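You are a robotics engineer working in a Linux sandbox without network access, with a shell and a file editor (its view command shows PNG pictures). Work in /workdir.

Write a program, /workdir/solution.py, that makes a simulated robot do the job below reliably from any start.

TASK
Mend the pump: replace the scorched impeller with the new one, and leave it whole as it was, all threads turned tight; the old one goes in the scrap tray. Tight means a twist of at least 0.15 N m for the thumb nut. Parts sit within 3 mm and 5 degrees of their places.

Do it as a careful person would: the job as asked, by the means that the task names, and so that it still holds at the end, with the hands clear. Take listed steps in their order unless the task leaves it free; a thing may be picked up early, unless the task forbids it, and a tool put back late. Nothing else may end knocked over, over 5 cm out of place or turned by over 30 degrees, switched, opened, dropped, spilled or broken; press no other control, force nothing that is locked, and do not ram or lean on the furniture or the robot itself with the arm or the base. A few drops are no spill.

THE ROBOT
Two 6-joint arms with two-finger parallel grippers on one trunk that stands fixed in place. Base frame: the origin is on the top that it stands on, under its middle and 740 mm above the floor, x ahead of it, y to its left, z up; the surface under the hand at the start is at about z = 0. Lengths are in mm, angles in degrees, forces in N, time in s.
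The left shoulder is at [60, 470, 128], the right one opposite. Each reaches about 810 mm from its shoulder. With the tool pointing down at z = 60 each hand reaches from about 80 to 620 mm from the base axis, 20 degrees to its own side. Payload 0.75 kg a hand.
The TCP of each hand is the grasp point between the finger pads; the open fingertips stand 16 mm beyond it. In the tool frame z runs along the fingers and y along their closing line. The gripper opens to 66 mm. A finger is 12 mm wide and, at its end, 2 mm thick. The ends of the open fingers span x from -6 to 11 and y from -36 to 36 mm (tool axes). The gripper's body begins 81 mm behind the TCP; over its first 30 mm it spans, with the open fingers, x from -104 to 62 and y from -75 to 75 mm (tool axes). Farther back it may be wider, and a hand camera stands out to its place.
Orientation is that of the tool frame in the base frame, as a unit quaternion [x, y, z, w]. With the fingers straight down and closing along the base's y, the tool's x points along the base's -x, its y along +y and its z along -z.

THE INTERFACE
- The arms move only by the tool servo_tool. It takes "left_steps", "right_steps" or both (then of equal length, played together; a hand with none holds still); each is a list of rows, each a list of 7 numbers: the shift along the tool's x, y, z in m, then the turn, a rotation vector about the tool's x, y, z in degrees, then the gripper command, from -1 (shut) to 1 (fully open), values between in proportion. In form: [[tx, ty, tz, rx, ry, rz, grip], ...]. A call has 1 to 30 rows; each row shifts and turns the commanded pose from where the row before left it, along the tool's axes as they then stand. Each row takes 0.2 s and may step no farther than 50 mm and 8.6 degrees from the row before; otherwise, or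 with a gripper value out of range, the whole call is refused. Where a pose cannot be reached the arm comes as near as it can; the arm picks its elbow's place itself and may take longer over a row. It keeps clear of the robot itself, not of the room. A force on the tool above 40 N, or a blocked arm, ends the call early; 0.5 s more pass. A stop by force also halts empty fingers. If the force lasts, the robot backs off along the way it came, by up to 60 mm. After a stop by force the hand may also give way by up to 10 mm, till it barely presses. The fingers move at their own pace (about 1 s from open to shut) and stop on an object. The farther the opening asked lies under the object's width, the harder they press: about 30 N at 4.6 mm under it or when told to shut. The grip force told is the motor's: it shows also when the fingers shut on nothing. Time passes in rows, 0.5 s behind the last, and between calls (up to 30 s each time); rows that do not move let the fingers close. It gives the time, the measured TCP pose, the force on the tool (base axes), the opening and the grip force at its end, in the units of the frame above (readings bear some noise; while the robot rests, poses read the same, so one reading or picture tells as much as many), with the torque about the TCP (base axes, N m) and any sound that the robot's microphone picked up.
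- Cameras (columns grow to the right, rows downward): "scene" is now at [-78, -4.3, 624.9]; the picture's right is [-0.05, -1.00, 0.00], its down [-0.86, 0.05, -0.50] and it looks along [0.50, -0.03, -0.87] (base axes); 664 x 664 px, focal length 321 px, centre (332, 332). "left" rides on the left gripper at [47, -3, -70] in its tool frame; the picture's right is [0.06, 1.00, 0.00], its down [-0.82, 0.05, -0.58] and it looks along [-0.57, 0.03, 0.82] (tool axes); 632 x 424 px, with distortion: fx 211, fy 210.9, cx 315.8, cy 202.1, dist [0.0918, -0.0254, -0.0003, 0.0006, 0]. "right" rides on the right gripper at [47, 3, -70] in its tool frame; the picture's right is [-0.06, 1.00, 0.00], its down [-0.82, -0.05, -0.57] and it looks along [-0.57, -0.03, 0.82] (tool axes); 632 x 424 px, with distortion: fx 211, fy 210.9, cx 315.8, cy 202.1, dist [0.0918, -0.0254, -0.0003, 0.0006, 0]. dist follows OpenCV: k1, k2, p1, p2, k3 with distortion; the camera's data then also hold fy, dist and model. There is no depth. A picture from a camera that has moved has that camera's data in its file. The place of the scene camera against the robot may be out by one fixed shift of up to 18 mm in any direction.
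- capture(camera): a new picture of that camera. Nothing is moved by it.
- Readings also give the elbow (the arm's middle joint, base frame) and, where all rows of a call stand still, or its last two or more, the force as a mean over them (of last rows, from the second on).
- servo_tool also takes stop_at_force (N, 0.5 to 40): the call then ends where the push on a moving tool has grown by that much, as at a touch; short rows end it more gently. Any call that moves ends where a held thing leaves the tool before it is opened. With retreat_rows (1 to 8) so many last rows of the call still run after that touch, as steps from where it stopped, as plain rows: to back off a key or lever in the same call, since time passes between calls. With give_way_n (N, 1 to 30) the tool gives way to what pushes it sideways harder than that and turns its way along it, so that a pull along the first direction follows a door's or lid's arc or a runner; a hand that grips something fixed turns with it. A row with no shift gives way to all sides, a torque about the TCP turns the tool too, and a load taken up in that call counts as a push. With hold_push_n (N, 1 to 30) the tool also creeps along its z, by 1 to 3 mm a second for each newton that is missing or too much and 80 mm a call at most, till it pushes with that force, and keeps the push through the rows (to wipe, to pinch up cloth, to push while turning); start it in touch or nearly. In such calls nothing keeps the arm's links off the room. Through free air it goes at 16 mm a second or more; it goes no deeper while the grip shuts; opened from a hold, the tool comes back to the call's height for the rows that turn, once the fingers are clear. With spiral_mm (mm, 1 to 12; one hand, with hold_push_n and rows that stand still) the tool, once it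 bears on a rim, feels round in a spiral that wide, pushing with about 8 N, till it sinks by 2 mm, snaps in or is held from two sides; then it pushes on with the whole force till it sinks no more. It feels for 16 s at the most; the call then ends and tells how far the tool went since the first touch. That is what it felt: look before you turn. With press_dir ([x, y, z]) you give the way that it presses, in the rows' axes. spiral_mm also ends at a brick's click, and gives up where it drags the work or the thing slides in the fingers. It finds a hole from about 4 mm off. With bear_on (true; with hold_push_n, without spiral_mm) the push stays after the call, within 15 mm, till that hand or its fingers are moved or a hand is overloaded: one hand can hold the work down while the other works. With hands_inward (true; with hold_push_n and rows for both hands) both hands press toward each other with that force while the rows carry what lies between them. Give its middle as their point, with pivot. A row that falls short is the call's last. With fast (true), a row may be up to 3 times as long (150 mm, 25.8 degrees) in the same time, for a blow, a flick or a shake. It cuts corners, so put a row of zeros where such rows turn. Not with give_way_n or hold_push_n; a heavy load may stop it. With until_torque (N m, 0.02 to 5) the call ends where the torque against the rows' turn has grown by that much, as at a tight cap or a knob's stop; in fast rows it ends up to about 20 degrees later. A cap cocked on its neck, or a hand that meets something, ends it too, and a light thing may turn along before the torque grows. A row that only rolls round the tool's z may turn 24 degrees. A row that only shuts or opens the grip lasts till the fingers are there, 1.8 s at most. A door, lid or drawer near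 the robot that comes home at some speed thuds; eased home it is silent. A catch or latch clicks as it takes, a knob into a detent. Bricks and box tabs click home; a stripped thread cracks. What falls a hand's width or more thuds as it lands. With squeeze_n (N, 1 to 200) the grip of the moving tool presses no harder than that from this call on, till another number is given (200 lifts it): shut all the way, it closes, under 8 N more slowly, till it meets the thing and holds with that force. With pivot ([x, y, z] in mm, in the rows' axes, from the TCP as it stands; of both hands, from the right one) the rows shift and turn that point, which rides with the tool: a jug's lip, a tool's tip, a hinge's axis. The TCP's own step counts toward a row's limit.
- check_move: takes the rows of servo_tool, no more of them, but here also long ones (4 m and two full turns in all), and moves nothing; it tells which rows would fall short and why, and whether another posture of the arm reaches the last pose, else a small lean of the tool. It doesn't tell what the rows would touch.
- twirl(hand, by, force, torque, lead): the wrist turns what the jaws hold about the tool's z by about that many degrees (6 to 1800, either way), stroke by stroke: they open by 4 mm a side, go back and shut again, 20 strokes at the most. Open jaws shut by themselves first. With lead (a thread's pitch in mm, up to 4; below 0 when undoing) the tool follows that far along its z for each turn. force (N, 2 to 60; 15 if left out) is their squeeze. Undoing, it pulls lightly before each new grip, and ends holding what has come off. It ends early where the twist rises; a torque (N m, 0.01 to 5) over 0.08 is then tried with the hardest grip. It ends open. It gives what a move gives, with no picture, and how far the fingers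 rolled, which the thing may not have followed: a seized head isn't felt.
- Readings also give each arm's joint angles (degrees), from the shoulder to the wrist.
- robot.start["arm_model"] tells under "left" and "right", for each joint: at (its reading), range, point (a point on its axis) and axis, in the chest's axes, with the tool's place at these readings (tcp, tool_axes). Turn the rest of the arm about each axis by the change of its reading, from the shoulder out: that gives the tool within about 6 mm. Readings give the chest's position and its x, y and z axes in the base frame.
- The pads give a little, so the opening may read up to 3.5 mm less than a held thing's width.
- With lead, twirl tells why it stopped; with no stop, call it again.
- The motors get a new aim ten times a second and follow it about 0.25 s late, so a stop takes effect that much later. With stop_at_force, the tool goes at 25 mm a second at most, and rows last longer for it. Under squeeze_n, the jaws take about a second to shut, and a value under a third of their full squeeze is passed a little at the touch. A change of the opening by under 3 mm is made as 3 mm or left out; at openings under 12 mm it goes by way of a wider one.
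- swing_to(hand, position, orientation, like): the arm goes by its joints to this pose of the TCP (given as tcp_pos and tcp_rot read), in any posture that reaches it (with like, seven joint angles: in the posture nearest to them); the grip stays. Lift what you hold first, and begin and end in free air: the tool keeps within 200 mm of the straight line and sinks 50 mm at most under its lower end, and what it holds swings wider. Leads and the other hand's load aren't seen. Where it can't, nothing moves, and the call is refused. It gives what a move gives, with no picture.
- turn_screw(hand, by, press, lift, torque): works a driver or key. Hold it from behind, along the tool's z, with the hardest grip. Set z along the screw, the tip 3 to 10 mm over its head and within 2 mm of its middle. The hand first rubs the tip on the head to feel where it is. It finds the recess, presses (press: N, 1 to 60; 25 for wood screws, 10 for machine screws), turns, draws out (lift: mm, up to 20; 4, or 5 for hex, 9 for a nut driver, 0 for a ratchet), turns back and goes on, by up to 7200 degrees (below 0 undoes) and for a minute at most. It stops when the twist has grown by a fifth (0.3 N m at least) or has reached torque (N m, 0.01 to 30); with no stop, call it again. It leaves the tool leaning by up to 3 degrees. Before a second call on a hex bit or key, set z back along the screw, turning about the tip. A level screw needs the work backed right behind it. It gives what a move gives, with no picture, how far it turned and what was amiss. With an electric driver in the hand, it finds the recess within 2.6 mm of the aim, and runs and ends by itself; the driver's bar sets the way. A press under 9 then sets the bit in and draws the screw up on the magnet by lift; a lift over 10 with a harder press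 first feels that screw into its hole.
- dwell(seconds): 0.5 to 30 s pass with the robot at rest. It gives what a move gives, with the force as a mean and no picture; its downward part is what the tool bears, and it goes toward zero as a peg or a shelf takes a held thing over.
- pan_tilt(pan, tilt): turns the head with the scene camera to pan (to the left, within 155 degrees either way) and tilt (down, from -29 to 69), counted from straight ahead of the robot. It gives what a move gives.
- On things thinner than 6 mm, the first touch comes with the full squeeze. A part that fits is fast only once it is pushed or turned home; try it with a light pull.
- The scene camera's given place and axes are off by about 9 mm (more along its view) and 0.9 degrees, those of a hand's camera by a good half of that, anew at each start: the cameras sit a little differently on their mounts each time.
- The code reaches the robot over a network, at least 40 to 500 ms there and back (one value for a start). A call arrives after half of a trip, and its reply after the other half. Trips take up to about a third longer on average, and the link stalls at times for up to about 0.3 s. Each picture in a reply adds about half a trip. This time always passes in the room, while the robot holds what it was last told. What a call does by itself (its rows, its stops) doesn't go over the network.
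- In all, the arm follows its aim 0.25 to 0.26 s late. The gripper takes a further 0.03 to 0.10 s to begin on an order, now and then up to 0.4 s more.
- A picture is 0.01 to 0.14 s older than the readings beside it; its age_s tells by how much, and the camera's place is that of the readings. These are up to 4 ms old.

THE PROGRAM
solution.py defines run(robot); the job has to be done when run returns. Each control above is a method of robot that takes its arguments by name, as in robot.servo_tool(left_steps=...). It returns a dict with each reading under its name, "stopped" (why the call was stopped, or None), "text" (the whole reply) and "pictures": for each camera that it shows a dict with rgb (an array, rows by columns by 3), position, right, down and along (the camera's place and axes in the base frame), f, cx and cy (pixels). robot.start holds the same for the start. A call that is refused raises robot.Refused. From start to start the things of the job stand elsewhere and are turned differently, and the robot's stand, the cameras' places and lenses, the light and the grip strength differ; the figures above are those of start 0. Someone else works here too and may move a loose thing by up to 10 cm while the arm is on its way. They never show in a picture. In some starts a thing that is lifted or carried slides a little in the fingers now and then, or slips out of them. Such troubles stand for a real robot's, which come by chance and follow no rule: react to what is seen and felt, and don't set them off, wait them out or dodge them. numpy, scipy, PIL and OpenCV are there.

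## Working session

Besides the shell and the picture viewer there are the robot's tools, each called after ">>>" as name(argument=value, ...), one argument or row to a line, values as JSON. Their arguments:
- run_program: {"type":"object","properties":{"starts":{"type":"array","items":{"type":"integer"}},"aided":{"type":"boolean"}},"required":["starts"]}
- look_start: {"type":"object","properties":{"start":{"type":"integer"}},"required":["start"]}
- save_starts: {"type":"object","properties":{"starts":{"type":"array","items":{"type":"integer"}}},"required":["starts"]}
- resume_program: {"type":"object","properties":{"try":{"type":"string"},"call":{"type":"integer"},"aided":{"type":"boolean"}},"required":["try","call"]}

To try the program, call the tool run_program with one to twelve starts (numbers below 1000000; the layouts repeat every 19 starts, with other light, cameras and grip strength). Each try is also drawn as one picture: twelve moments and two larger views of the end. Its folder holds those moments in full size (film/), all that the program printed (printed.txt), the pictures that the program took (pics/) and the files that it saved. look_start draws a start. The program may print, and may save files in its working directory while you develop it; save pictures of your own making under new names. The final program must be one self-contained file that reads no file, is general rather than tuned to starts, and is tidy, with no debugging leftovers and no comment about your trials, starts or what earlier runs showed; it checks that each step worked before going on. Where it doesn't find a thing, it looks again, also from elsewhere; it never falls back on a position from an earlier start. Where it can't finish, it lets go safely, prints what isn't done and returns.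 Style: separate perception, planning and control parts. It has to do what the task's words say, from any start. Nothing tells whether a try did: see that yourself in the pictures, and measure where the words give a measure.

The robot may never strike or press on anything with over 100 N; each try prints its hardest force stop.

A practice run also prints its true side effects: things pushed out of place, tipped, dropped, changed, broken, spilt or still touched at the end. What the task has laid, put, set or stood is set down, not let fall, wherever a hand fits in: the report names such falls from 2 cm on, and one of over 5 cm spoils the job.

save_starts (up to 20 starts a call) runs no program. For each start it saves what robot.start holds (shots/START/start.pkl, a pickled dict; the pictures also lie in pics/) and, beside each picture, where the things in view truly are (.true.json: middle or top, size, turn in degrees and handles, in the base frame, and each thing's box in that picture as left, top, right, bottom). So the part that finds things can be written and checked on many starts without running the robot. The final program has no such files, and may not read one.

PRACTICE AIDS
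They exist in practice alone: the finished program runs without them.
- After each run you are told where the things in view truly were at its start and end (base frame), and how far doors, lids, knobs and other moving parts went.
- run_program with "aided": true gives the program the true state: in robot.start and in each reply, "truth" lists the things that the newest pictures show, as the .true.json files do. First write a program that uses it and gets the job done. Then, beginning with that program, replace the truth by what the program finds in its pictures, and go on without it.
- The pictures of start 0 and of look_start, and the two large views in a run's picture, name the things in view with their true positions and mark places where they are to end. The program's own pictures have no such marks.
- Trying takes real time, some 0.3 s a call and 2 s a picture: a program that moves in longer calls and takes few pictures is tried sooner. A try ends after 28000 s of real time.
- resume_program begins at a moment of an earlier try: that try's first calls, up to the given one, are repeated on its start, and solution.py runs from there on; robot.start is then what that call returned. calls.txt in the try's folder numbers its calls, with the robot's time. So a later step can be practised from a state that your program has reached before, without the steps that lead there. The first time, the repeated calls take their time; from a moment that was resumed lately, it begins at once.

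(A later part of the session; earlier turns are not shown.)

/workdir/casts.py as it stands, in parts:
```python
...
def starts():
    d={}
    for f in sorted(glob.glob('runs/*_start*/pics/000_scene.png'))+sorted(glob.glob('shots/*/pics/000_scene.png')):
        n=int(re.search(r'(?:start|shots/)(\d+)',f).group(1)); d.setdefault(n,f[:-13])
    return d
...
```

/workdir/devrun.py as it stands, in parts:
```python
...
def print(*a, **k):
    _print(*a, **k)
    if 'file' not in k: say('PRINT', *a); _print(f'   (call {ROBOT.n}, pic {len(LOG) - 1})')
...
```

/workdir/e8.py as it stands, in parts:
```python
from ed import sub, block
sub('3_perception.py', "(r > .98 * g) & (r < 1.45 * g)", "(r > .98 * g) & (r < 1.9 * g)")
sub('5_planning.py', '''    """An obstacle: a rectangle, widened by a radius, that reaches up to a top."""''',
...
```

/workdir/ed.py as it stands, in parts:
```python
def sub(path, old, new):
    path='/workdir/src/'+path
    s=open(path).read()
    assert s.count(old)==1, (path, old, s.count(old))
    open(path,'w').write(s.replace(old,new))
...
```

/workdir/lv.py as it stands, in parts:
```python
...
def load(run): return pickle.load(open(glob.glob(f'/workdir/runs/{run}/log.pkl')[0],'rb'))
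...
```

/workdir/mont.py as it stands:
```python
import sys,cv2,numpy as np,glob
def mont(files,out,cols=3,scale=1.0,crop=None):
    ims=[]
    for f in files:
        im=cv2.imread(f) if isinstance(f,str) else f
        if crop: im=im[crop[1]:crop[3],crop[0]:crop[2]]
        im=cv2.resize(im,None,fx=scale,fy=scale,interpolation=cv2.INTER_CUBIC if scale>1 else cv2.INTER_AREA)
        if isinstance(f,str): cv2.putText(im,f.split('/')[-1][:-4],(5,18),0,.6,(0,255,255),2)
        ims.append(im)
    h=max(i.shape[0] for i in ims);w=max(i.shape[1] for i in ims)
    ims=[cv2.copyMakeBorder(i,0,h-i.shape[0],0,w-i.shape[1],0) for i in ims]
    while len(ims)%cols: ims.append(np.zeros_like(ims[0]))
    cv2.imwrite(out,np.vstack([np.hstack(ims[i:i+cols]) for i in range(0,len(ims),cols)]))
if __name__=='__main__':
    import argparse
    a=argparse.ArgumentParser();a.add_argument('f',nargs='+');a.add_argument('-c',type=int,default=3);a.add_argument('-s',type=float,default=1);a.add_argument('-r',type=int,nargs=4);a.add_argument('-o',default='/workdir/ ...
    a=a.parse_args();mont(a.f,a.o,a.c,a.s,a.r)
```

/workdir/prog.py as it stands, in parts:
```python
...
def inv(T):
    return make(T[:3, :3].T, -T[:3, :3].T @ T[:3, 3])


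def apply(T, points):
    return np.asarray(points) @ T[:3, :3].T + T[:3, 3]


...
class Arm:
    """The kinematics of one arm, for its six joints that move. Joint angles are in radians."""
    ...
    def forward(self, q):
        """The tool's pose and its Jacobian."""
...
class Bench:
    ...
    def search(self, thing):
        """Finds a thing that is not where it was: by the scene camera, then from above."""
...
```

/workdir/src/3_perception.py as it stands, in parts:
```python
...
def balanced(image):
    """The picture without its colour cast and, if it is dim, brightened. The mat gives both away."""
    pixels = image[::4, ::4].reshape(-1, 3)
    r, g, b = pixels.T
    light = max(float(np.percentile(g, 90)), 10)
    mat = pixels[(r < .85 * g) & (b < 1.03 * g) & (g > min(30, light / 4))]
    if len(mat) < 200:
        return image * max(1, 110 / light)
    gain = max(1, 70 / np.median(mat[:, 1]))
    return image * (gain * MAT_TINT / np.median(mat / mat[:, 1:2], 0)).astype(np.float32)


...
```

```bash
cd /workdir; cat > casts2.py <<'E'
import numpy as np, cv2, glob, re, pickle
from casts import starts
from multiprocessing import Pool
C={(o[0],o[1]):np.array(o[2:4]) for o in pickle.load(open('casts.pkl','rb'))}
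def est(image,rule):
    pixels=image[::4,::4].reshape(-1,3); r,g,b=pixels.T
    light=max(float(np.percentile(g,90)),10)
    mat=pixels[rule(r,g,b)&(g>min(30,light/4))]
    return np.median(mat/mat[:,1:2],0)[[0,2]] if len(mat)>=200 else np.array([.75,.89])
RULES={'old':lambda r,g,b:(r<.85*g)&(b<1.03*g),
 'a':lambda r,g,b:(r*b<.74*g*g)&(r<1.05*g)&(b<1.15*g)&(b>.6*g),
 'b':lambda r,g,b:(r*b<.72*g*g)&(r*b>.5*g*g)&(r<g)&(b<1.1*g),
 'c':lambda r,g,b:(r*b<.75*g*g)&(r*b>.5*g*g)&(r<g)&(b<1.1*g),
}
def one(a):
    f,n,cam=a
    im=cv2.GaussianBlur(cv2.imread(f)[:,:,::-1].astype(np.float32),(0,0),.6)
    return f,cam,[est(im,r)-C[n,cam] for r in RULES.values()]
if __name__=='__main__':
    jobs=[]
    for n,d in starts().items():
        for cam in ('scene','left','right'):
            if (n,cam) in C: jobs.append((d+f'000_{cam}.png',n,cam))
    rng=np.random.default_rng(0)
    fs=[f for f in glob.glob('runs/0[3-6]*_start*/pics/*.png') if '/000_' not in f]
    for f in rng.choice(fs,3000,replace=False):
        n=int(re.search(r'start(\d+)',f).group(1)); cam=re.search(r'_(scene|left|right)\.png',f).group(1)
        if (n,cam) in C: jobs.append((f,n,cam))
    with Pool(6) as p: R=p.map(one,jobs,20)
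    for k,name in enumerate(RULES):
        for sc in (True,False):
            e=np.array([abs(r[2][k]).max() for r in R if (r[1]=='scene')==sc]); print(name,'scene' if sc else 'hand',len(e),np.percentile(e,[50,90,99,99.8,100]).round(3),(e>.05).sum())
        for r in sorted(R,key=lambda r:-abs(r[2][k]).max())[:6]: print('    ',r[0],[x.round(2) for x in r[2]])
E
nproc; time python casts2.py
```

```text
2
old scene 270 [0.002 0.004 0.008 0.156 0.156] 2
old hand 3348 [0.005 0.012 0.11  0.171 0.171] 34
     runs/052_start109/pics/000_left.png [array([-0.17,  0.14]), array([-0., -0.], dtype=float32), array([-0., -0.], dtype=float32), array([ 0., -0.], dtype=float32)]
     runs/052_start109/pics/813_left.png [array([-0.17,  0.14]), array([ 0., -0.], dtype=float32), array([ 0., -0.], dtype=float32), array([ 0., -0.], dtype=float32)]
     runs/052_start109/pics/247_left.png [array([-0.17,  0.14]), array([-0.,  0.], dtype=float32), array([-0.01, -0.  ], dtype=float32), array([-0.,  0.], dtype=float32)]
     runs/052_start109/pics/615_left.png [array([-0.17,  0.14]), array([ 0.01, -0.  ], dtype=float32), array([ 0., -0.], dtype=float32), array([0.01, 0.  ], dtype=float32)]
     runs/052_start109/pics/131_left.png [array([-0.17,  0.14]), array([0.01, 0.  ], dtype=float32), array([ 0.01, -0.  ], dtype=float32), array([0.01, 0.  ], dtype=float32)]
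     runs/052_start109/pics/207_left.png [array([-0.17,  0.14]), array([0.01, 0.  ], dtype=float32), array([ 0., -0.], dtype=float32), array([0.01, 0.  ], dtype=float32)]
a scene 270 [0.003 0.005 0.008 0.008 0.008] 0
a hand 3348 [0.005 0.012 0.02  0.027 0.041] 0
     runs/035_start60/pics/767_right.png [array([0.04, 0.02], dtype=float32), array([0.04, 0.02], dtype=float32), array([0.04, 0.02], dtype=float32), array([0.04, 0.02], dtype=float32)]
     runs/058_start120/pics/361_right.png [array([-0.03, -0.03], dtype=float32), array([-0.03, -0.03], dtype=float32), array([-0.03, -0.03], dtype=float32), array([-0.03, -0.03], dtype=float32)]
     runs/068_start157/pics/282_left.png [array([-0.03, -0.  ], dtype=float32), array([-0.03, -0.  ], dtype=float32), array([-0.03, -0.  ], dtype=float32), array([-0.03, -0.  ], dtype=float32)]
     runs/036_start68/pics/122_left.png [array([0.03, 0.01], dtype=float32), array([0.03, 0.01], dtype=float32), array([0.03, 0.01], dtype=float32), array([0.03, 0.01], dtype=float32)]
     runs/035_start60/pics/753_right.png [array([0.03, 0.02], dtype=float32), array([0.03, 0.01], dtype=float32), array([0.03, 0.01], dtype=float32), array([0.03, 0.01], dtype=float32)]
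     runs/064_start144/pics/751_right.png [array([0.03, 0.01], dtype=float32), array([0.03, 0.01], dtype=float32), array([0.03, 0.01], dtype=float32), array([0.03, 0.01], dtype=float32)]
b scene 270 [0.003 0.005 0.008 0.008 0.008] 0
b hand 3348 [0.005 0.012 0.021 0.028 0.037] 0
     runs/035_start60/pics/767_right.png [array([0.04, 0.02], dtype=float32), array([0.04, 0.02], dtype=float32), array([0.04, 0.02], dtype=float32), array([0.04, 0.02], dtype=float32)]
     runs/058_start120/pics/361_right.png [array([-0.03, -0.03], dtype=float32), array([-0.03, -0.03], dtype=float32), array([-0.03, -0.03], dtype=float32), array([-0.03, -0.03], dtype=float32)]
     runs/068_start157/pics/282_left.png [array([-0.03, -0.  ], dtype=float32), array([-0.03, -0.  ], dtype=float32), array([-0.03, -0.  ], dtype=float32), array([-0.03, -0.  ], dtype=float32)]
     runs/036_start68/pics/122_left.png [array([0.03, 0.01], dtype=float32), array([0.03, 0.01], dtype=float32), array([0.03, 0.01], dtype=float32), array([0.03, 0.01], dtype=float32)]
     runs/068_start157/pics/285_left.png [array([-0.03,  0.  ], dtype=float32), array([-0.03,  0.  ], dtype=float32), array([-0.03,  0.  ], dtype=float32), array([-0.03,  0.  ], dtype=float32)]
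     runs/064_start144/pics/751_right.png [array([0.03, 0.01], dtype=float32), array([0.03, 0.01], dtype=float32), array([0.03, 0.01], dtype=float32), array([0.03, 0.01], dtype=float32)]
c scene 270 [0.003 0.006 0.008 0.008 0.009] 0
c hand 3348 [0.005 0.012 0.021 0.029 0.042] 0
     runs/035_start60/pics/767_right.png [array([0.04, 0.02], dtype=float32), array([0.04, 0.02], dtype=float32), array([0.04, 0.02], dtype=float32), array([0.04, 0.02], dtype=float32)]
     runs/058_start120/pics/361_right.png [array([-0.03, -0.03], dtype=float32), array([-0.03, -0.03], dtype=float32), array([-0.03, -0.03], dtype=float32), array([-0.03, -0.03], dtype=float32)]
     runs/068_start157/pics/282_left.png [array([-0.03, -0.  ], dtype=float32), array([-0.03, -0.  ], dtype=float32), array([-0.03, -0.  ], dtype=float32), array([-0.03, -0.  ], dtype=float32)]
     runs/036_start68/pics/122_left.png [array([0.03, 0.01], dtype=float32), array([0.03, 0.01], dtype=float32), array([0.03, 0.01], dtype=float32), array([0.03, 0.01], dtype=float32)]
     runs/035_start60/pics/753_right.png [array([0.03, 0.02], dtype=float32), array([0.03, 0.01], dtype=float32), array([0.03, 0.01], dtype=float32), array([0.03, 0.01], dtype=float32)]
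     runs/064_start144/pics/751_right.png [array([0.03, 0.01], dtype=float32), array([0.03, 0.01], dtype=float32), array([0.03, 0.01], dtype=float32), array([0.03, 0.01], dtype=float32)]
real	0m26.792s
user	0m49.050s
sys	0m2.414s
```

```bash
cd /workdir; cp -r src src_068; python - <<'E'
from ed import *
sub('3_perception.py','''    """The picture without its colour cast and, if it is dim, brightened. The mat gives both away."""
''','''    """The picture without its colour cast and, if it is dim, brightened. The mat gives both away.

    The mat is told by the product of its red and its blue, which warm or cold light leaves much the same.
    """
''')
sub('3_perception.py','''    mat = pixels[(r < .85 * g) & (b < 1.03 * g) & (g > min(30, light / 4))]
''','''    mat = pixels[(r * b < .74 * g * g) & (r < 1.05 * g) & (b < 1.15 * g) & (b > .6 * g) & (g > min(30, light / 4))]
''')
E
./mk.sh; cat tr.sh; ./tr.sh 068_start156 80 135 | cut -c1-200 | head -90
```

```text
#!/bin/bash
# tr.sh RUN from to : trace lines by call number
awk -v a=$2 -v b=$3 '{n=substr($1,2)+0; if(n>=a&&n<=b) print}' /workdir/runs/$1/trace.txt | cut -c1-${4:-170}
[80 t148 p22]   push [ 0.12 -0.11  2.5 ] [0 0 0] l tip [323.84  21.98 124.72] F[-3.1  5.4 -2.1] gap 21.6
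[81 t149 p22]   push [0.09 0.64 4.  ] [0 0 0] l tip [323.73  22.3  125.94] F[-1.1  1.6 -1.6] gap 21.6
[82 t149 p22]   push [ 0.16 -0.19  4.  ] [0 0 0] l tip [323.18  22.8  130.  ] F[-2.   4.5 -2. ] gap 21.6
[83 t150 p22]   push [0.38 0.08 4.  ] [0 0 0] l tip [323.51  22.4  135.72] F[-2.2  5.  -2.1] gap 21.6
[84 t150 p23]     track thumb nut 0.94 44 [ 0.42 -0.   -0.13  0.25  0.47  0.  ]
[84 t150 p23] PARK
[84 t150 p23] parking [422.75  56.38  11.  ] 0
[85 t152 p23]   follow 5 l tip [351.32  32.27 145.42] F[-3.5  4.6 -1.7] gap 21.6 err [-0.32  0.08 -0.59] j [55. 36. 48.  4. 95. 16.]
[85 t152 p23] INJECT ('drop', 1, 0.49) [351.78  31.91 140.47]
[86 t154 p23] REPLY None ['heard: thud']
[86 t154 p23]   roll 1 (0, 26.6) True twist -0.07 l tip [352.27  32.55 145.14] F[-0.6  0.8  0.4] gap 26.6
[87 t155 p23] PRINT the thumb nut slipped out of the fingers; trying again
[87 t155 p23] RECOVER
[89 t157 p23]   roll 1 (0, 26.6) True twist -0.02 l tip [352.14  32.91 146.34] F[-2.9  3.5 -1.9] gap 27.0
[90 t160 p23]   follow 12 l tip [351.89  32.58 190.94] F[-3.3  5.2 -3.1] gap 27.0 err [-0.2  -0.32 -0.4 ] j [ 55.  40.  33.   4. 107.  17.]
[90 t160 p23] PICK_UP
[90 t160 p23] ENGAGE
[90 t160 p23] REST
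[91 t174 p23]   roll 1 (0, 32) True twist 0.0 l tip [351.68  32.06 190.64] F[-0.8  2.6 -1. ] gap 32.0
[92 t177 p23]   follow 11 l tip [373.69  37.32  49.9 ] F[ 0.  -0.6  0. ] gap 32.0 err [ 0.04 -0.33  0.05] j [ 43.  56.  37.  30. 103.  60.]
[93 t177 p24]     find thumb nut 0.97 84 [355.89  36.91  28.16 -64.64  76.22  77.16]
[93 t177 p24] ENGAGE
[93 t177 p24] REST
[94 t192 p24]   follow 28 l tip [363.18  44.69  56.66] F[-1.   0.8 -2.9] gap 32.0 err [-0.21 -0.3  -7.97] j [  47.   69.    9.   24.  122. -119.]
[95 t192 p25]     track thumb nut 0.89 76 [ 2.47 -0.5  -0.56  1.54  0.06 -2.48]
[95 t192 p25]     find thumb nut 0.89 76 [358.54  36.41  27.75 -61.52  76.05  76.3 ]
[95 t192 p25] CLOSE_IN
[96 t196 p25]   follow 5 l tip [353.07  46.54  34.26] F[-1.4  0.9  0.7] gap 32.0 err [-4.14  2.04 -5.95] j [  48.   68.   14.   22.  121. -123.]
[97 t199 p25] REPLY stopped in row 7 (left hand): the force on the tool passed its limit at 49 N (the readings are from after the stop); the commanded pose is now the mea
[97 t199 p25] PRINT the left arm was stopped: stopped in row 7 (left hand): the force on the tool passed its limit at 49 N (the readings are from after the stop); the com
[97 t199 p25] RECOVER
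[98 t200 p25] REPLY None ['stops so far: 1, the hardest at 49 N']
[99 t201 p25] REPLY None ['stops so far: 1, the hardest at 49 N']
[99 t201 p25]   roll 1 (0, 41.6) True twist 0.0 l tip [225.24 229.07  14.11] F[ 1.6 -1.  -1.5] gap 41.8
[100 t205 p25] REPLY None ['stops so far: 1, the hardest at 49 N']
[100 t205 p25]   follow 12 l tip [215.66 240.09  59.61] F[-0.4 -0.8 -2.1] gap 41.8 err [-10.5   11.63   0.73] j [  49.   -2.  123.   10.   67. -153.]
[100 t205 p25] PICK_UP
[100 t205 p25] ENGAGE
[100 t205 p25] REST
[101 t210 p25] REPLY None ['stops so far: 1, the hardest at 49 N']
[101 t210 p25]   roll 1 (0, 32) True twist 0.04 l tip [216.08 239.42  61.17] F[ 1.2 -2.  -1.9] gap 31.8
[102 t214 p25] REPLY None ['stops so far: 1, the hardest at 49 N']
[102 t214 p25]   follow 17 l tip [348.66  77.31  66.67] F[-2.2  2.5  1.2] gap 31.8 err [-15.66   7.49  11.15] j [  35.   21.  109.   71.   52. -103.]
[103 t214 p26]     track thumb nut 0.19 14 [-13.4   -0.32  12.6    0.44   0.16  -6.04]
[103 t214 p26]     find thumb nut 0.69 34 [328.34  98.92  17.66 -22.19  84.97  31.16]
[103 t214 p26]     colour 0.42
[103 t214 p26]     track thumb nut 0.25 22 [ 3.17 10.35  4.06 -0.28 -0.22 -0.02]
[103 t214 p26]     track thumb nut 0.42 38 [-0.87 -9.89 -2.94  0.2  -0.62  0.  ]
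[103 t214 p26]     find thumb nut 0.42 38 [336.92  29.19  65.15 165.58  69.57   1.17]
[103 t214 p26] ENGAGE
[103 t214 p26] REST
[104 t226 p26] REPLY None ['stops so far: 1, the hardest at 49 N']
[104 t226 p26]   follow 14 l tip [344.41 122.83  50.26] F[-1.   1.4  0.6] gap 31.8 err [-12.76   7.22   4.59] j [  32.   37.   79.   42.   90. -125.]
[105 t226 p27]     track thumb nut 0.9 65 [-3.8   5.75 10.33 -1.99  3.51 -5.12]
[105 t226 p27]     find thumb nut 0.9 65 [324.54 104.72  28.   -18.83  89.62  26.4 ]
[105 t226 p27] CLOSE_IN
[106 t230 p27] REPLY None ['stops so far: 1, the hardest at 49 N']
[106 t230 p27]   follow 5 l tip [326.01 121.06  33.5 ] F[ 2.4 -0.6  0. ] gap 31.8 err [-10.61   7.57  -4.42] j [  31.   37.   88.   49.   86. -145.]
[107 t231 p27] REPLY None ['stops so far: 1, the hardest at 49 N']
[108 t232 p27] REPLY None ['stops so far: 1, the hardest at 49 N']
[109 t233 p27] REPLY None ['stops so far: 1, the hardest at 49 N']
[110 t234 p27] REPLY None ['stops so far: 1, the hardest at 49 N']
[111 t234 p27] REPLY None ['stops so far: 1, the hardest at 49 N']
[112 t235 p27] REPLY None ['stops so far: 1, the hardest at 49 N']
[113 t236 p27] REPLY None ['stops so far: 1, the hardest at 49 N']
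[114 t237 p27] REPLY None ['stops so far: 1, the hardest at 49 N']
[114 t237 p27]   settle 8 [-0.89  0.08  0.15  0.1  -0.1   0.11] [0.1 0.6 0.8]
[115 t237 p28]     track thumb nut 0.42 30 [-5.53 -3.58 -0.64  0.39 -0.72 -0.66]
[116 t238 p28] REPLY None ['stops so far: 1, the hardest at 49 N']
[116 t238 p28]   settle 1 [ 0.42  0.25 -0.47 -0.4   0.38 -0.03] [ 0.7 -0.8 -0.5]
[117 t238 p29]     track thumb nut 0.47 33 [-0.73 -0.36 -0.05 -0.03  0.06 -0.33]
[118 t240 p29] REPLY None ['stops so far: 1, the hardest at 49 N']
[118 t240 p29]   follow 4 l tip [319.18 101.48  27.13] F[ 0.5 -0.3  3. ] gap 31.8 err [-1.8  -0.67 -0.71] j [  33.   38.   87.   51.   84. -143.]
[119 t241 p29] REPLY None ['stops so far: 1, the hardest at 49 N']
[120 t242 p29] REPLY None ['stops so far: 1, the hardest at 49 N']
[121 t242 p29] REPLY None ['stops so far: 1, the hardest at 49 N']
[122 t243 p29] REPLY None ['stops so far: 1, the hardest at 49 N']
[122 t243 p29]   settle 4 [-0.03 -0.25 -0.43 -0.41  0.12  0.51] [ 2.2 -0.9  1.4]
[123 t244 p29] REPLY None ['stops so far: 1, the hardest at 49 N']
[124 t244 p30]     track thumb nut 0.41 26 [-9.94 -2.02 -4.4   0.81 -1.54  1.55]
[125 t245 p30] REPLY None ['stops so far: 1, the hardest at 49 N']
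[126 t246 p30] REPLY None ['stops so far: 1, the hardest at 49 N']
[127 t247 p30] REPLY None ['stops so far: 1, the hardest at 49 N']
[127 t247 p30]   settle 3 [ 0.09 -1.17  3.23 -0.51  0.18  0.43] [-2.   0.9 10. ]
[128 t248 p30] REPLY None ['stops so far: 1, the hardest at 49 N']
[129 t248 p31]     track thumb nut 0.45 29 [ 3.61 -3.06  0.23  1.29 -2.3   0.17]
[130 t249 p31] REPLY None ['stops so far: 1, the hardest at 49 N']
[131 t250 p31] REPLY None ['stops so far: 1, the hardest at 49 N']
[131 t250 p31]   settle 2 [-0.04 -1.77  2.8  -0.45 -0.18  1.04] [-0.8  0.9 13.5]
[132 t250 p31] REPLY None ['stops so far: 1, the hardest at 49 N']
```

```bash
cd /workdir; python lv.py 068_start156 23 24 25 26 27 28 -c 3 -s 0.8
```

```text
(no output)
```

```bash
cd /workdir; cat > t1.py <<'E'
import prog as P, numpy as np, pickle, glob, re
np.set_printoptions(precision=2,suppress=True,linewidth=200)
st=pickle.load(open('shots/0/start.pkl','rb'))
a=P.Arm(st,'left'); print(np.degrees(a.limits), a.span)
for e in range(-10,45,5):
    q=np.radians([48,68,e,22,100,-123]); T,J=a.forward(q); J=J*np.array([1,1,1,200,200,200])[:,None]
    w=P.apply(T@P.inv(a.tool),a.points[4])
    print(e,np.linalg.svd(J)[1][-1].round(1), np.linalg.norm(w-a.points[1]).round(1))
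C=pickle.load(open('runs/068_start156/calls.pkl','rb'))
for c in C:
    if c[0] in(96,97): print(c[0],np.array(c[2]['left_steps']), c[3]['left_joint angles'])
# elbow angles in normal runs
mins=[]
for f in sorted(glob.glob('runs/0[5-6]*/trace.txt')):
    js=[np.array(m.split(),float) for m in re.findall(r' j \[(.*?)\]',open(f).read())]
    if js: mins.append((min(j[2] for j in js),f[5:17]))
print(sorted(mins)[:25]); print(np.percentile([m[0] for m in mins],[5,25,50]))
E
python t1.py
```

```text
[[-175.  175.]
 [-104.   70.]
 [   2.  178.]
 [-175.  175.]
 [  15.  126.]
 [-175.  175.]] 605.8903735017439
-10 33.5 595.5
-5 25.4 599.8
0 17.5 603.0
5 9.7 605.0
10 1.9 605.9
15 5.8 605.6
20 13.3 604.1
25 20.8 601.5
30 28.1 597.8
35 35.3 592.9
40 42.4 586.9
96 [[ 0.01  0.    0.02  1.35 -1.68 -1.12 -0.03]
 [ 0.    0.    0.01 -0.01 -0.54 -0.45 -0.03]
 [ 0.   -0.    0.01  1.03 -0.57 -0.09 -0.03]
 [ 0.    0.    0.    0.54  0.13  0.5  -0.03]
 [ 0.    0.    0.    0.71  0.4   0.85 -0.03]
 [ 0.    0.    0.    0.85  0.61  1.15 -0.03]] [47.8, 68.4, 0.0, 14.1, 21.7, 120.8, -122.7]
97 [[-0.02 -0.03  0.02  1.12  1.25  2.47 -0.03]
 [-0.02 -0.03  0.02  1.13  1.25  2.47 -0.03]
 [-0.02 -0.03  0.02  1.12  1.24  2.48 -0.03]
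 [-0.02 -0.03  0.02  1.12  1.25  2.47 -0.03]
 [-0.02 -0.03  0.02  1.13  1.25  2.47 -0.03]
 [-0.03 -0.03  0.02  1.12  1.25  2.47 -0.03]
 [-0.03 -0.03  0.02  1.12  1.25  2.48 -0.03]
 [-0.03 -0.02  0.02  1.13  1.24  2.47 -0.03]
 [-0.03 -0.02  0.02  1.12  1.25  2.47 -0.03]
 [-0.03 -0.02  0.02  1.12  1.25  2.47 -0.03]
 [-0.03 -0.02  0.02  1.13  1.25  2.48 -0.03]] [48.1, 12.7, 0.0, 115.7, 11.6, 67.9, -151.5]
[(np.float64(9.0), '068_start156'), (np.float64(13.0), '064_start124'), (np.float64(15.0), '065_start136'), (np.float64(16.0), '064_start143'), (np.float64(16.0), '068_start154'), (np.float64(17.0), '058_start116'), (np.float64(17.0), '068_start157'), (np.float64(19.0), '057_start130'), (np.float64(19.0), '060_start119'), (np.float64(20.0), '064_start144'), (np.float64(21.0), '060_start112'), (np.float64(21.0), '060_start113'), (np.float64(21.0), '064_start138'), (np.float64(22.0), '057_start112'), (np.float64(22.0), '060_start118'), (np.float64(23.0), '064_start139'), (np.float64(24.0), '058_start131'), (np.float64(24.0), '068_start150'), (np.float64(25.0), '052_start106'), (np.float64(25.0), '052_start107'), (np.float64(25.0), '058_start126'), (np.float64(25.0), '064_start145'), (np.float64(25.0), '068_start152'), (np.float64(26.0), '057_start119'), (np.float64(26.0), '057_start124')]
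[16.1 25.  33. ]
```

```bash
cd /workdir; ./tr.sh 068_start155 318 371 | grep -v "REPLY\|REST\|ENGAGE" | cut -c1-170 | head -90; python lv.py 068_start155 88 89 90 95 105 110 -c 3 -s 0.8
```

```text
[318 t568 p87]     track thumb nut 0.96 46 [ 0.39 -0.13 -0.25 -0.12  0.72 -0.01]
[318 t568 p87] PARK
[318 t568 p87] parking [ 433.1  -124.13   11.  ] 0
[319 t570 p87]   follow 7 r tip [ 329.07 -154.99  148.69] F[-2.1 -2.4 -0.5] gap 21.6 err [-0.02 -1.24 -2.48] j [50. 12. 87. -1. 81. 38.]
[319 t570 p87] INJECT ('drop', 3, 0.54) [ 329.6  -155.02  142.95]
[320 t571 p87]   roll 1 (0, 26.6) True twist -0.01 r tip [ 330.41 -153.36  149.21] F[-2.3 -2.3 -1.4] gap 26.6
[321 t573 p87] PRINT the thumb nut slipped out of the fingers; trying again
[321 t573 p87] RECOVER
[323 t575 p87]   roll 1 (0, 26.6) True twist -0.01 r tip [ 330.78 -153.01  149.42] F[0.  0.7 0.1] gap 26.9
[324 t578 p87]   follow 12 r tip [ 330.97 -152.65  195.49] F[-0.8 -0.2 -1.2] gap 26.9 err [0.2  0.33 1.07] j [50. 11. 79. -1. 90. 38.]
[324 t578 p87] PICK_UP
[325 t592 p87]   roll 1 (0, 32) True twist -0.06 r tip [ 331.27 -151.62  199.89] F[2.6 2.2 1.1] gap 32.0
[326 t596 p87]   follow 15 r tip [ 352.66 -164.55   64.67] F[1.  0.  1.1] gap 32.0 err [ 2.82 -0.88  0.81] j [33. 25. 89. 27. 79. 58.]
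[327 t596 p88]     find thumb nut 0.68 55 [ 346.47 -163.6    73.39  111.72   -8.64 -130.26]
[327 t596 p88]     colour 0.0
[327 t596 p88]     find thumb nut 0.68 55 [ 320.23 -147.37   35.93    8.41  100.54    7.59]
[327 t596 p88]     colour 0.0
[327 t596 p88] SEARCH
[328 t602 p88]   follow 21 r tip [ 267.51 -387.59  232.21] F[ 0.   0.9 -2. ] gap 32.0 err [-2.7   2.22  2.21] j [ 22. -27. 112.  -0.  93.  25.]
[330 t605 p89]   follow 10 r tip [ 199.45 -487.53   94.27] F[ 2.5  0.4 -0.2] gap 32.0 err [1.27 1.38 2.86] j [ -8. -42. 148.   1.  72.  40.]
[331 t605 p90]     track thumb nut 0 0 [0. 0. 0. 0. 0. 0.]
[331 t605 p90]     find thumb nut 0.63 52 [ 163.99 -495.63   22.47   -0.72   91.53    0.72]
[331 t605 p90]     colour 0.0
[332 t610 p90]   follow 19 r tip [ 332.29 -154.28  136.9 ] F[-1.7 -3.2 -2.2] gap 32.0 err [ 1.06 -0.89 -6.34] j [50. 13. 88. -1. 80. 53.]
[333 t610 p91]     pump 0 0.74 169 [ 0.7  -1.57 -0.17 -0.12 -0.21 -0.17]
[333 t610 p91]     find thumb nut 0.77 61 [ 354.43 -117.27   25.74   67.15   66.6   -54.78]
[333 t610 p91]     colour 0.0
[334 t612 p91]   follow 3 r tip [ 327.53 -128.97  138.83] F[-1.9 -3.3 -1. ] gap 32.0 err [-0.22 -0.85 -4.41] j [53. 16. 83. -1. 81. 56.]
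[335 t612 p92]     pump 0 0.86 225 [ 0.21  0.25  0.15  0.   -0.04 -0.04]
[335 t612 p92]     track thumb nut 0.73 53 [-0.15  0.01  0.21 -0.08  0.18  0.  ]
[335 t612 p92]     track thumb nut 0.61 60 [ 0.1   0.03 -0.04 -0.18  0.25 -0.01]
[335 t612 p92]     find thumb nut 0.61 60 [ 353.33 -132.28   52.75   18.73 -178.57    0.34]
[335 t612 p92]     colour 0.0
[335 t612 p92]     find thumb nut 0.58 48 [ 323.69 -121.21  104.89   65.38   67.63  -69.46]
[335 t612 p92]     colour 0.0
[336 t615 p92]   follow 4 r tip [ 290.26 -128.94  157.33] F[2.6 2.9 1.1] gap 32.0 err [ 1.27  1.67 -1.91] j [57. 11. 86. -1. 83. 60.]
[337 t615 p93]     pump 0 0.79 341 [-0.2   1.22 -0.1   0.15  0.14 -0.04]
[337 t615 p93]     track thumb nut 0.67 49 [ 0.79 -0.14 -1.24 -0.35  0.23  0.01]
[337 t615 p93]     track thumb nut 0.57 56 [ 0.47 -0.04 -0.63 -0.2   0.28 -0.01]
[337 t615 p93]     find thumb nut 0.57 56 [ 373.34 -132.41   41.73   18.86 -178.44    0.77]
[337 t615 p93]     colour 0.0
[337 t615 p93]     find thumb nut 0.68 59 [ 252.46 -156.72    9.48  -22.17   88.58   21.95]
[337 t615 p93]     colour 0.0
[338 t619 p93]   follow 8 r tip [ 398.54 -128.59   90.67] F[-2.3 -3.9  0.3] gap 32.0 err [-0.44  0.05 -0.73] j [46. 27. 76. -1. 78. 49.]
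[339 t619 p94]     find thumb nut 0.96 48 [ 321.33 -179.75   39.85    3.36   95.13    4.61]
[340 t630 p94]   follow 29 r tip [ 360.66 -181.28   63.72] F[-5.1 -2.1  0.4] gap 32.0 err [ 2.37  0.02 -1.45] j [  30.   48.   61.   32.  115. -148.]
[341 t630 p95]     track thumb nut 0.39 24 [-4.58 -3.61 15.91  0.29 -7.63  2.01]
[341 t630 p95] SEARCH
[342 t637 p95]   follow 27 r tip [ 266.27 -389.    231.95] F[ 0.8 -0.2 -1.9] gap 32.0 err [-4.01  0.85  1.94] j [ 22. -27. 112.  -0.  93.  25.]
[344 t640 p96]   follow 10 r tip [ 199.06 -486.96   92.47] F[ 2.2 -0.9  0.8] gap 32.0 err [0.95 2.   1.07] j [ -7. -42. 148.   1.  72.  41.]
[345 t640 p97]     track thumb nut 0 0 [0. 0. 0. 0. 0. 0.]
[345 t640 p97]     find thumb nut 0 0 
[345 t640 p97]     find thumb nut 0.66 54 [ 163.24 -495.08   22.67   -0.5    91.63    0.48]
[345 t640 p97]     colour 0.0
[346 t645 p97]   follow 17 r tip [ 322.11 -183.08  129.29] F[-1.4 -2.8 -0.6] gap 32.0 err [ 0.86 -3.08 -5.95] j [48.  8. 96. -1. 76. 52.]
[347 t645 p98]     pump 0 0.81 232 [-0.71 -1.6  -0.49 -0.2   0.06  0.13]
[347 t645 p98]     track thumb nut 0.56 45 [-14.07  -6.22 -19.07  -0.11 -15.02  -4.03]
[347 t645 p98]     find thumb nut 0.62 51 [ 308.2  -149.35   30.36   46.64   81.44  -46.28]
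[347 t645 p98]     colour 0.0
[347 t645 p98]     colour 0.0
[348 t647 p98]   follow 4 r tip [ 328.24 -128.04  139.42] F[-2.4 -2.4 -0.5] gap 32.0 err [ 0.5   0.12 -3.83] j [53. 16. 83. -1. 82. 55.]
[349 t647 p99]     pump 0 0.86 227 [ 0.7   0.47  0.38  0.03 -0.17 -0.11]
[349 t647 p99]     track thumb nut 0.34 31 [-18.37  -8.25  -5.1    0.6   -4.05   5.96]
[349 t647 p99]     find thumb nut 0.5 42 [ 310.53 -180.49   22.91   35.43   66.13  -49.29]
[349 t647 p99]     find thumb nut 0.64 54 [ 327.01 -120.92  111.35   83.79   58.87  -83.44]
[349 t647 p99]     colour 0.0
[350 t650 p99]   follow 4 r tip [ 289.42 -130.74  157.79] F[1.7 3.9 1.2] gap 32.0 err [ 0.43 -0.21 -1.45] j [57. 10. 87. -1. 83. 60.]
[351 t650 p100]     pump 0 0.79 341 [-0.12  1.15 -0.31  0.15  0.14 -0.01]
[351 t650 p100]     track thumb nut 0.47 43 [-29.27 -13.11  -7.92  -0.39   2.37  -3.75]
[351 t650 p100]     find thumb nut 0.57 47 [ 312.36 -189.41    1.08   59.37   57.82  -76.37]
[351 t650 p100]     colour 0.0
[351 t650 p100]     find thumb nut 0.65 58 [ 252.36 -154.45   19.    -15.74   90.16   31.15]
[351 t650 p100]     colour 0.0
[352 t652 p100]   follow 4 r tip [ 259.86 -171.75  159.45] F[2.  2.8 1.2] gap 32.0 err [-0.38  0.61  0.21] j [ 57.   0. 100.  -1.  79.  60.]
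[353 t652 p101]     pump 0 0.75 232 [-0.29  0.26  0.32 -0.1  -0.03  0.14]
[353 t652 p101]     track thumb nut 0.47 43 [-19.27  -4.44 -20.55  -0.01  -1.41  -0.39]
[353 t652 p101]     find thumb nut 0.9 60 [ 319.22 -160.13   29.69  -72.12   68.08   71.43]
[353 t652 p101] SEARCH
[354 t659 p101]   follow 12 r tip [ 267.96 -390.63  232.75] F[-0.4  0.2 -2.5] gap 32.0 err [-2.29 -0.83  2.75] j [ 22. -27. 112.  -0.  93.  25.]
[356 t663 p102]   follow 13 r tip [ 318.75 -161.53  155.73] F[-1.8 -2.1 -2.1] gap 32.0 err [-0.45 -1.23 -3.51] j [51.  9. 89. -1. 82.  9.]
[357 t663 p103]     pump 0 0.8 327 [-0.31 -1.83 -0.29 -0.22  0.03 -0.1 ]
[357 t663 p103]     track thumb nut 0.47 38 [-24.53  11.62  -9.43   6.45   0.38   1.34]
[357 t663 p103]     find thumb nut 0.91 58 [ 343.02 -103.99   47.9    40.51   82.92  -31.65]
[358 t674 p103]   follow 25 r tip [ 372.1  -127.97   71.21] F[1.8 0.4 0.9] gap 32.0 err [ 1.86 -1.51 -2.54] j [  28.   35.   80.   46.   88. -110.]
[359 t674 p104]     track thumb nut 0.37 20 [-7.43  2.41 15.5  -4.69 -4.5   1.35]
[359 t674 p104]     track thumb nut 0.57 48 [-0.19 -0.05 -0.04 -0.12  0.34 -0.03]
[359 t674 p104]     track thumb nut 0.72 66 [ 0.24  0.02 -0.01 -0.12  0.69  0.05]
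[359 t674 p104]     find thumb nut 0.72 66 [ 318.59 -121.84   35.66  126.68 -126.6    -0.88]
[359 t674 p104]     colour 0.68
[359 t674 p104]     track thumb nut 0.82 69 [-0.19  0.19 -0.2  -1.09  0.46  0.02]
```

View /workdir/v/a.png

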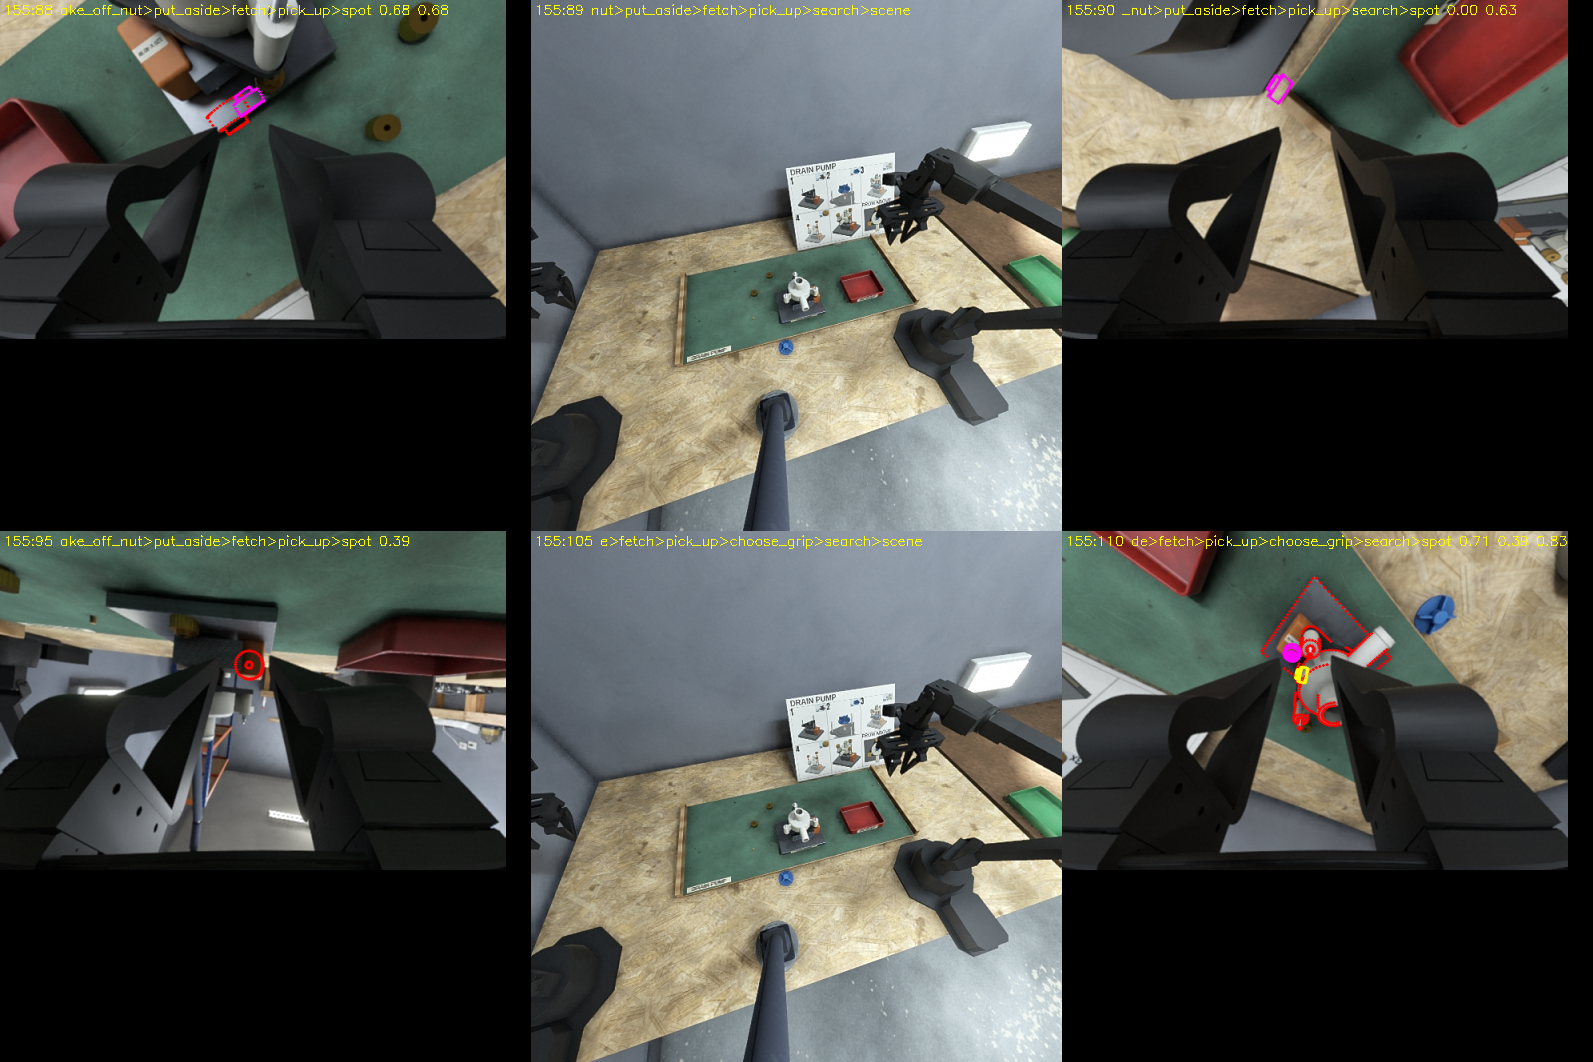

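```bash
cd /workdir; ./tr.sh 068_start155 359 371 | grep -v "REPLY\|REST\|ENGAGE" | cut -c1-170 | head -50; python - <<'E'
from lv import load
L=load('068_start155')
for i in (88,94,101,103,104,105,110):
    print(i,[(t['centre'],t['tilt']) for t in L[i]['truth'] if t['name']=='thumb nut'])
E
```

```text
[359 t674 p104]     track thumb nut 0.37 20 [-7.43  2.41 15.5  -4.69 -4.5   1.35]
[359 t674 p104]     track thumb nut 0.57 48 [-0.19 -0.05 -0.04 -0.12  0.34 -0.03]
[359 t674 p104]     track thumb nut 0.72 66 [ 0.24  0.02 -0.01 -0.12  0.69  0.05]
[359 t674 p104]     find thumb nut 0.72 66 [ 318.59 -121.84   35.66  126.68 -126.6    -0.88]
[359 t674 p104]     colour 0.68
[359 t674 p104]     track thumb nut 0.82 69 [-0.19  0.19 -0.2  -1.09  0.46  0.02]
[359 t674 p104]     find thumb nut 0.82 69 [406.02 -58.45   3.19  -0.24   1.38 114.64]
[359 t674 p104] SEARCH
[360 t703 p104]   follow 26 r tip [ 268.35 -387.48  230.73] F[-0.3 -0.2 -2.2] gap 32.0 err [-1.83  2.28  0.73] j [ 22. -27. 112.  -0.  93.  25.]
[362 t707 p105]   follow 14 r tip [ 320.66 -123.47  154.35] F[-1.9 -2.6 -1.7] gap 32.0 err [ 2.18 -1.38 -4.89] j [54. 16. 80. -1. 85. 12.]
[363 t707 p106]     pump 0 0.74 260 [ 0.08  0.57 -0.12  0.22 -0.06 -0.07]
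[363 t707 p106]     track thumb nut 0.66 65 [33.11  5.57 10.55 -1.79  0.79  0.  ]
[363 t707 p106]     track thumb nut 0.79 58 [ 0.23  0.04 -0.63 -0.3   0.02  0.  ]
[363 t707 p106]     track thumb nut 0.61 60 [-0.03  0.01 -0.1  -0.2  -0.02  0.  ]
[363 t707 p106]     find thumb nut 0.61 60 [ 352.13 -116.16   44.63   87.45  157.04   -0.69]
[363 t707 p106]     colour 0.0
[363 t707 p106]     colour 0.0
[364 t708 p106]   follow 2 r tip [ 328.5  -127.85  157.31] F[2.4 2.8 0.5] gap 32.0 err [ 0.71  0.23 -1.94] j [53. 15. 80. -1. 85. 11.]
[365 t708 p107]     pump 0 0.78 271 [ 0.29  0.12 -0.01 -0.06  0.04 -0.02]
[365 t708 p107]     track thumb nut 0.68 67 [29.4   8.   11.27 -1.33  2.   -0.03]
[365 t708 p107]     track thumb nut 0.82 59 [ 0.06  0.03 -0.27 -0.1   0.09  0.  ]
[365 t708 p107]     track thumb nut 0.65 64 [-0.    0.    0.06 -0.11  0.11 -0.  ]
[365 t708 p107]     find thumb nut 0.65 64 [ 348.7  -113.3    43.76  -95.7  -152.39    0.44]
[365 t708 p107]     colour 0.0
[365 t708 p107]     colour 0.0
[366 t711 p107]   follow 3 r tip [ 289.82 -128.62  157.95] F[1.  3.  1.1] gap 32.0 err [ 0.78  1.86 -1.29] j [57. 11. 87. -1. 82. 15.]
[367 t711 p108]     pump 0 0.76 305 [ 0.37  1.16 -0.06  0.12  0.01  0.01]
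[367 t711 p108]     track thumb nut 0.37 28 [33.41  2.99 10.78  2.84 -9.54 -0.06]
[367 t711 p108]     find thumb nut 0.62 48 [ 328.51 -104.2    35.89    6.19   72.74  -10.79]
[367 t711 p108]     colour 0.0
[367 t711 p108]     find thumb nut 0.71 66 [ 272.22 -161.78  -22.44   20.29   80.35  -15.89]
[367 t711 p108]     colour 0.0
[368 t714 p108]   follow 4 r tip [257.49 -86.44 156.42] F[-2.5 -3.7 -2. ] gap 32.0 err [-1.36 -0.86 -2.82] j [63. 15. 81. -1. 85. 21.]
[369 t714 p109]     pump 0 0.8 311 [ 0.31  0.57 -0.39  0.1   0.05 -0.02]
[369 t714 p109]     track thumb nut 0.34 34 [ 2.48 -0.51 -1.72 -1.28  3.47  0.  ]
[369 t714 p109]     find thumb nut 0.58 33 [ 341.75 -101.78   40.76   76.71   68.49  -71.78]
[369 t714 p109]     colour 0.0
[369 t714 p109]     find thumb nut 0.6 50 [249.   -84.36 111.55  35.89  83.79 -36.42]
[369 t714 p109]     colour 0.0
[370 t716 p109]   follow 6 r tip [ 260.15 -174.53  145.91] F[1.2 2.9 0.8] gap 32.0 err [-0.11 -2.18  2.67] j [ 57.   1. 102.  -1.  77.  15.]
[371 t716 p110]     pump 0 0.71 220 [-1.28 -1.13  0.2  -0.39  0.03  0.1 ]
[371 t716 p110]     track thumb nut 0.39 39 [  0.92 -38.82 -27.16  -3.15   2.83   0.04]
[371 t716 p110]     find thumb nut 0.83 72 [ 330.49 -140.26   22.34  -88.74   52.07   91.19]
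[371 t716 p110] PRINT GIVING UP the thumb nut is out of reach
[371 t716 p110] Traceback (most recent call last):
88 [([353.0, 5.0, 18.0], 0), ([412.0, -58.0, 18.0], 0), ([324.0, -120.0, 32.0], 180)]
94 [([353.0, 5.0, 18.0], 0), ([412.0, -58.0, 18.0], 0), ([324.0, -120.0, 32.0], 180)]
101 [([353.0, 5.0, 18.0], 0), ([412.0, -58.0, 18.0], 0)]
103 [([353.0, 5.0, 18.0], 0), ([412.0, -58.0, 18.0], 0)]
104 [([353.0, 5.0, 18.0], 0), ([412.0, -58.0, 18.0], 0), ([324.0, -120.0, 32.0], 180)]
105 [([353.0, 5.0, 18.0], 0), ([412.0, -58.0, 18.0], 0), ([324.0, -120.0, 32.0], 180)]
110 [([353.0, 5.0, 18.0], 0), ([412.0, -58.0, 18.0], 0)]
```

```bash
cd /workdir; ./tr.sh 068_start156 370 402 | grep -v "stops so far: 1, the hardest at 49 N'\]$\|REST\|ENGAGE" | cut -c1-330 | head -40; cat replay.py | head -30
```

```text
[370 t730 p104]     track thumb nut 0 0 [0. 0. 0. 0. 0. 0.]
[370 t730 p104]     find thumb nut 0.9 73 [ 172.82  324.03    7.99  128.21    3.43 -123.76]
[371 t736 p104]   follow 8 l tip [191.89 319.54  41.39] F[-2.6  0.6 -0.2] gap 32.0 err [13.37 -4.61 -0.17] j [ 34.  -7. 136.  15.  68.  27.]
[372 t736 p105]     track thumb nut 0.74 64 [-12.3    5.71  -6.49  -0.44   8.36   0.76]
[372 t736 p105]     find thumb nut 0.78 62 [118.41 352.59   7.93 -57.67  75.73  58.01]
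[372 t736 p105]     colour 0.83
[372 t736 p105]     find thumb nut 0.8 74 [ 160.03  323.58   -6.73  117.      3.86 -133.43]
[372 t736 p105]     colour 0.0
[373 t743 p105]   follow 4 l tip [153.42 350.18  34.94] F[-0.2  0.2  1.7] gap 32.0 err [12.58 -3.49 -3.07] j [ 35.  -3. 139.  12.  76.  11.]
[374 t743 p106]     track thumb nut 0.94 79 [-0.71  0.79  1.56 -1.23  0.33  1.01]
[374 t743 p106]     find thumb nut 0.94 79 [117.74 353.36   9.58 -59.29  76.3   58.25]
[375 t749 p106]   follow 3 l tip [149.97 353.94  36.16] F[ 0.3 -0.9  1.9] gap 32.0 err [ 9.8 -1.5 -3.4] j [ 33.  -5. 140.  13.  76.  10.]
[376 t749 p107]     track thumb nut 0.84 70 [ 0.53  0.3  -1.25 -2.02  0.52  1.1 ]
[376 t749 p107]     find thumb nut 0.86 73 [118.2  353.67   8.1  -58.56  80.8   61.93]
[376 t749 p107] CLOSE_IN
[377 t754 p107]   follow 8 l tip [138.97 355.27  10.14] F[ 0.2 -0.9  1.5] gap 32.0 err [10.44 -3.61 -4.41] j [ 32.   3. 142.  16.  72.   6.]
[382 t758 p107]   settle 5 [ 0.73 -0.13 -0.36  0.11  0.19 -0.41] [ 0.9 -1.3 -2.1]
[383 t758 p108]     track thumb nut 0.84 73 [ 0.68  0.35  2.16 -1.39  0.33  0.01]
[384 t759 p108] PRINT the left arm was stopped: out of reach; trying again
[384 t759 p108] RECOVER
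[386 t761 p108]   roll 1 (0, 42.0) True twist -0.06 l tip [128.25 355.21  14.5 ] F[ 1.6 -8.  -1.1] gap 40.8
[387 t764 p108]   follow 12 l tip [128.23 352.26  59.3 ] F[ 0.8 -4.3 -3.8] gap 41.6 err [-0.21 -2.76 -0.06] j [ 33.  -9. 141.  17.  82.  10.]
[387 t764 p108] PICK_UP
[388 t769 p108]   roll 1 (0, 32) True twist 0.05 l tip [127.79 354.1   60.73] F[ 1.1 -0.4 -2.4] gap 31.6
[389 t772 p108]   follow 14 l tip [117.99 346.47  40.78] F[-0.2  0.6  1.3] gap 31.6 err [-1.18  2.86 -0.34] j [ 74. -13. 143.  -6.  73. -29.]
[390 t772 p109]     track thumb nut 0.87 76 [-9.85 10.9  -3.11  8.81 -2.21 -2.1 ]
[390 t772 p109]     find thumb nut 0.86 75 [109.2  364.74   8.49 -54.53  71.64  59.93]
[391 t783 p109] PRINT the left arm was stopped: out of reach; trying again
[391 t783 p109] RECOVER
[393 t784 p109]   roll 1 (0, 41.6) True twist 0.02 l tip [132.31 360.36  42.76] F[-0.3 -3.2  0. ] gap 41.0
[394 t788 p109]   follow 12 l tip [131.6 361.   88. ] F[-0.3 -0.4 -2.5] gap 41.6 err [-0.7   0.59  0.21] j [ 39. -12. 136.  11.  90.  16.]
[394 t788 p109] PICK_UP
[395 t792 p109]   roll 1 (0, 32) True twist -0.03 l tip [132.29 360.34  89.25] F[ 1.9 -0.8 -0.8] gap 31.6
[396 t794 p109] PRINT the left arm was stopped: out of reach; trying again
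[396 t794 p109] RECOVER
[398 t795 p109]   roll 1 (0, 41.6) True twist -0.04 l tip [130.51 363.49  77.19] F[ 1.3 -1.3  0.8] gap 41.6
[399 t798 p109]   follow 12 l tip [129.08 362.99 120.12] F[ 0.7 -0.8 -2.7] gap 41.6 err [-1.34 -0.36 -2.1 ] j [ 38. -15. 133.  12.  98.  18.]
[399 t798 p109] PICK_UP
[400 t803 p109]   roll 1 (0, 32) True twist 0.0 l tip [128.89 361.94 121.1 ] F[ 0.2  0.1 -1.5] gap 31.6
[401 t804 p109] PRINT the left arm was stopped: out of reach; trying again
"""Replays the pictures of housing insertions through see_pump, compares with the truth."""
import sys,glob,pickle,lv,numpy as np
import prog
from prog import *
np.set_printoptions(precision=1,suppress=True,linewidth=190)
CONST={k:v for k,v in vars(prog).items() if isinstance(v,Part)}
def thaw(v,memo):
    if isinstance(v,list): return [thaw(x,memo) for x in v]
    if isinstance(v,tuple) and v and isinstance(v[0],str):
        if v[0]=='@robot': return None
        if v[0]=='@block': return Block(*v[1])
        if v[0]=='@const': return CONST[v[1]]
        if v[0]=='@ref': return memo[v[1]]
        if v[0]=='@obj':
            o=memo[v[2]]=object.__new__(getattr(prog,v[1]));o.__dict__.update({k:thaw(x,memo) for k,x in v[3].items()});return o
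    return v
def state(run,step):
    b=thaw(pickle.load(open(f'runs/{run}/cp{step}.pkl','rb'))[1],{})
    if 'walls' not in b.world.__dict__ and step:
        b.world.walls=[Block(at(),2000,45),*[Block(at(*h.arm.points[0]),2000,85) for h in b.hands]]; b.world.note_leaflet()
    return b
if __name__=='__main__':
  for d in sorted(glob.glob('runs/'+sys.argv[1])):
    run=d[5:]
    if not glob.glob(d+'/cp8.pkl'): continue
    L=lv.load(run);b=state(run,7);h=b.worker;w=b.world
    idx=[i for i,l in enumerate(L) if 'fit_housing>insert' in l['where']]
    h.load=w.housing;w.housing.pose=None;E=[]
    for k,i in enumerate(idx):
        l=L[i];h.q=l['q'];h.read=h.arm.pose(h.q);h.gap=l['gap']
```

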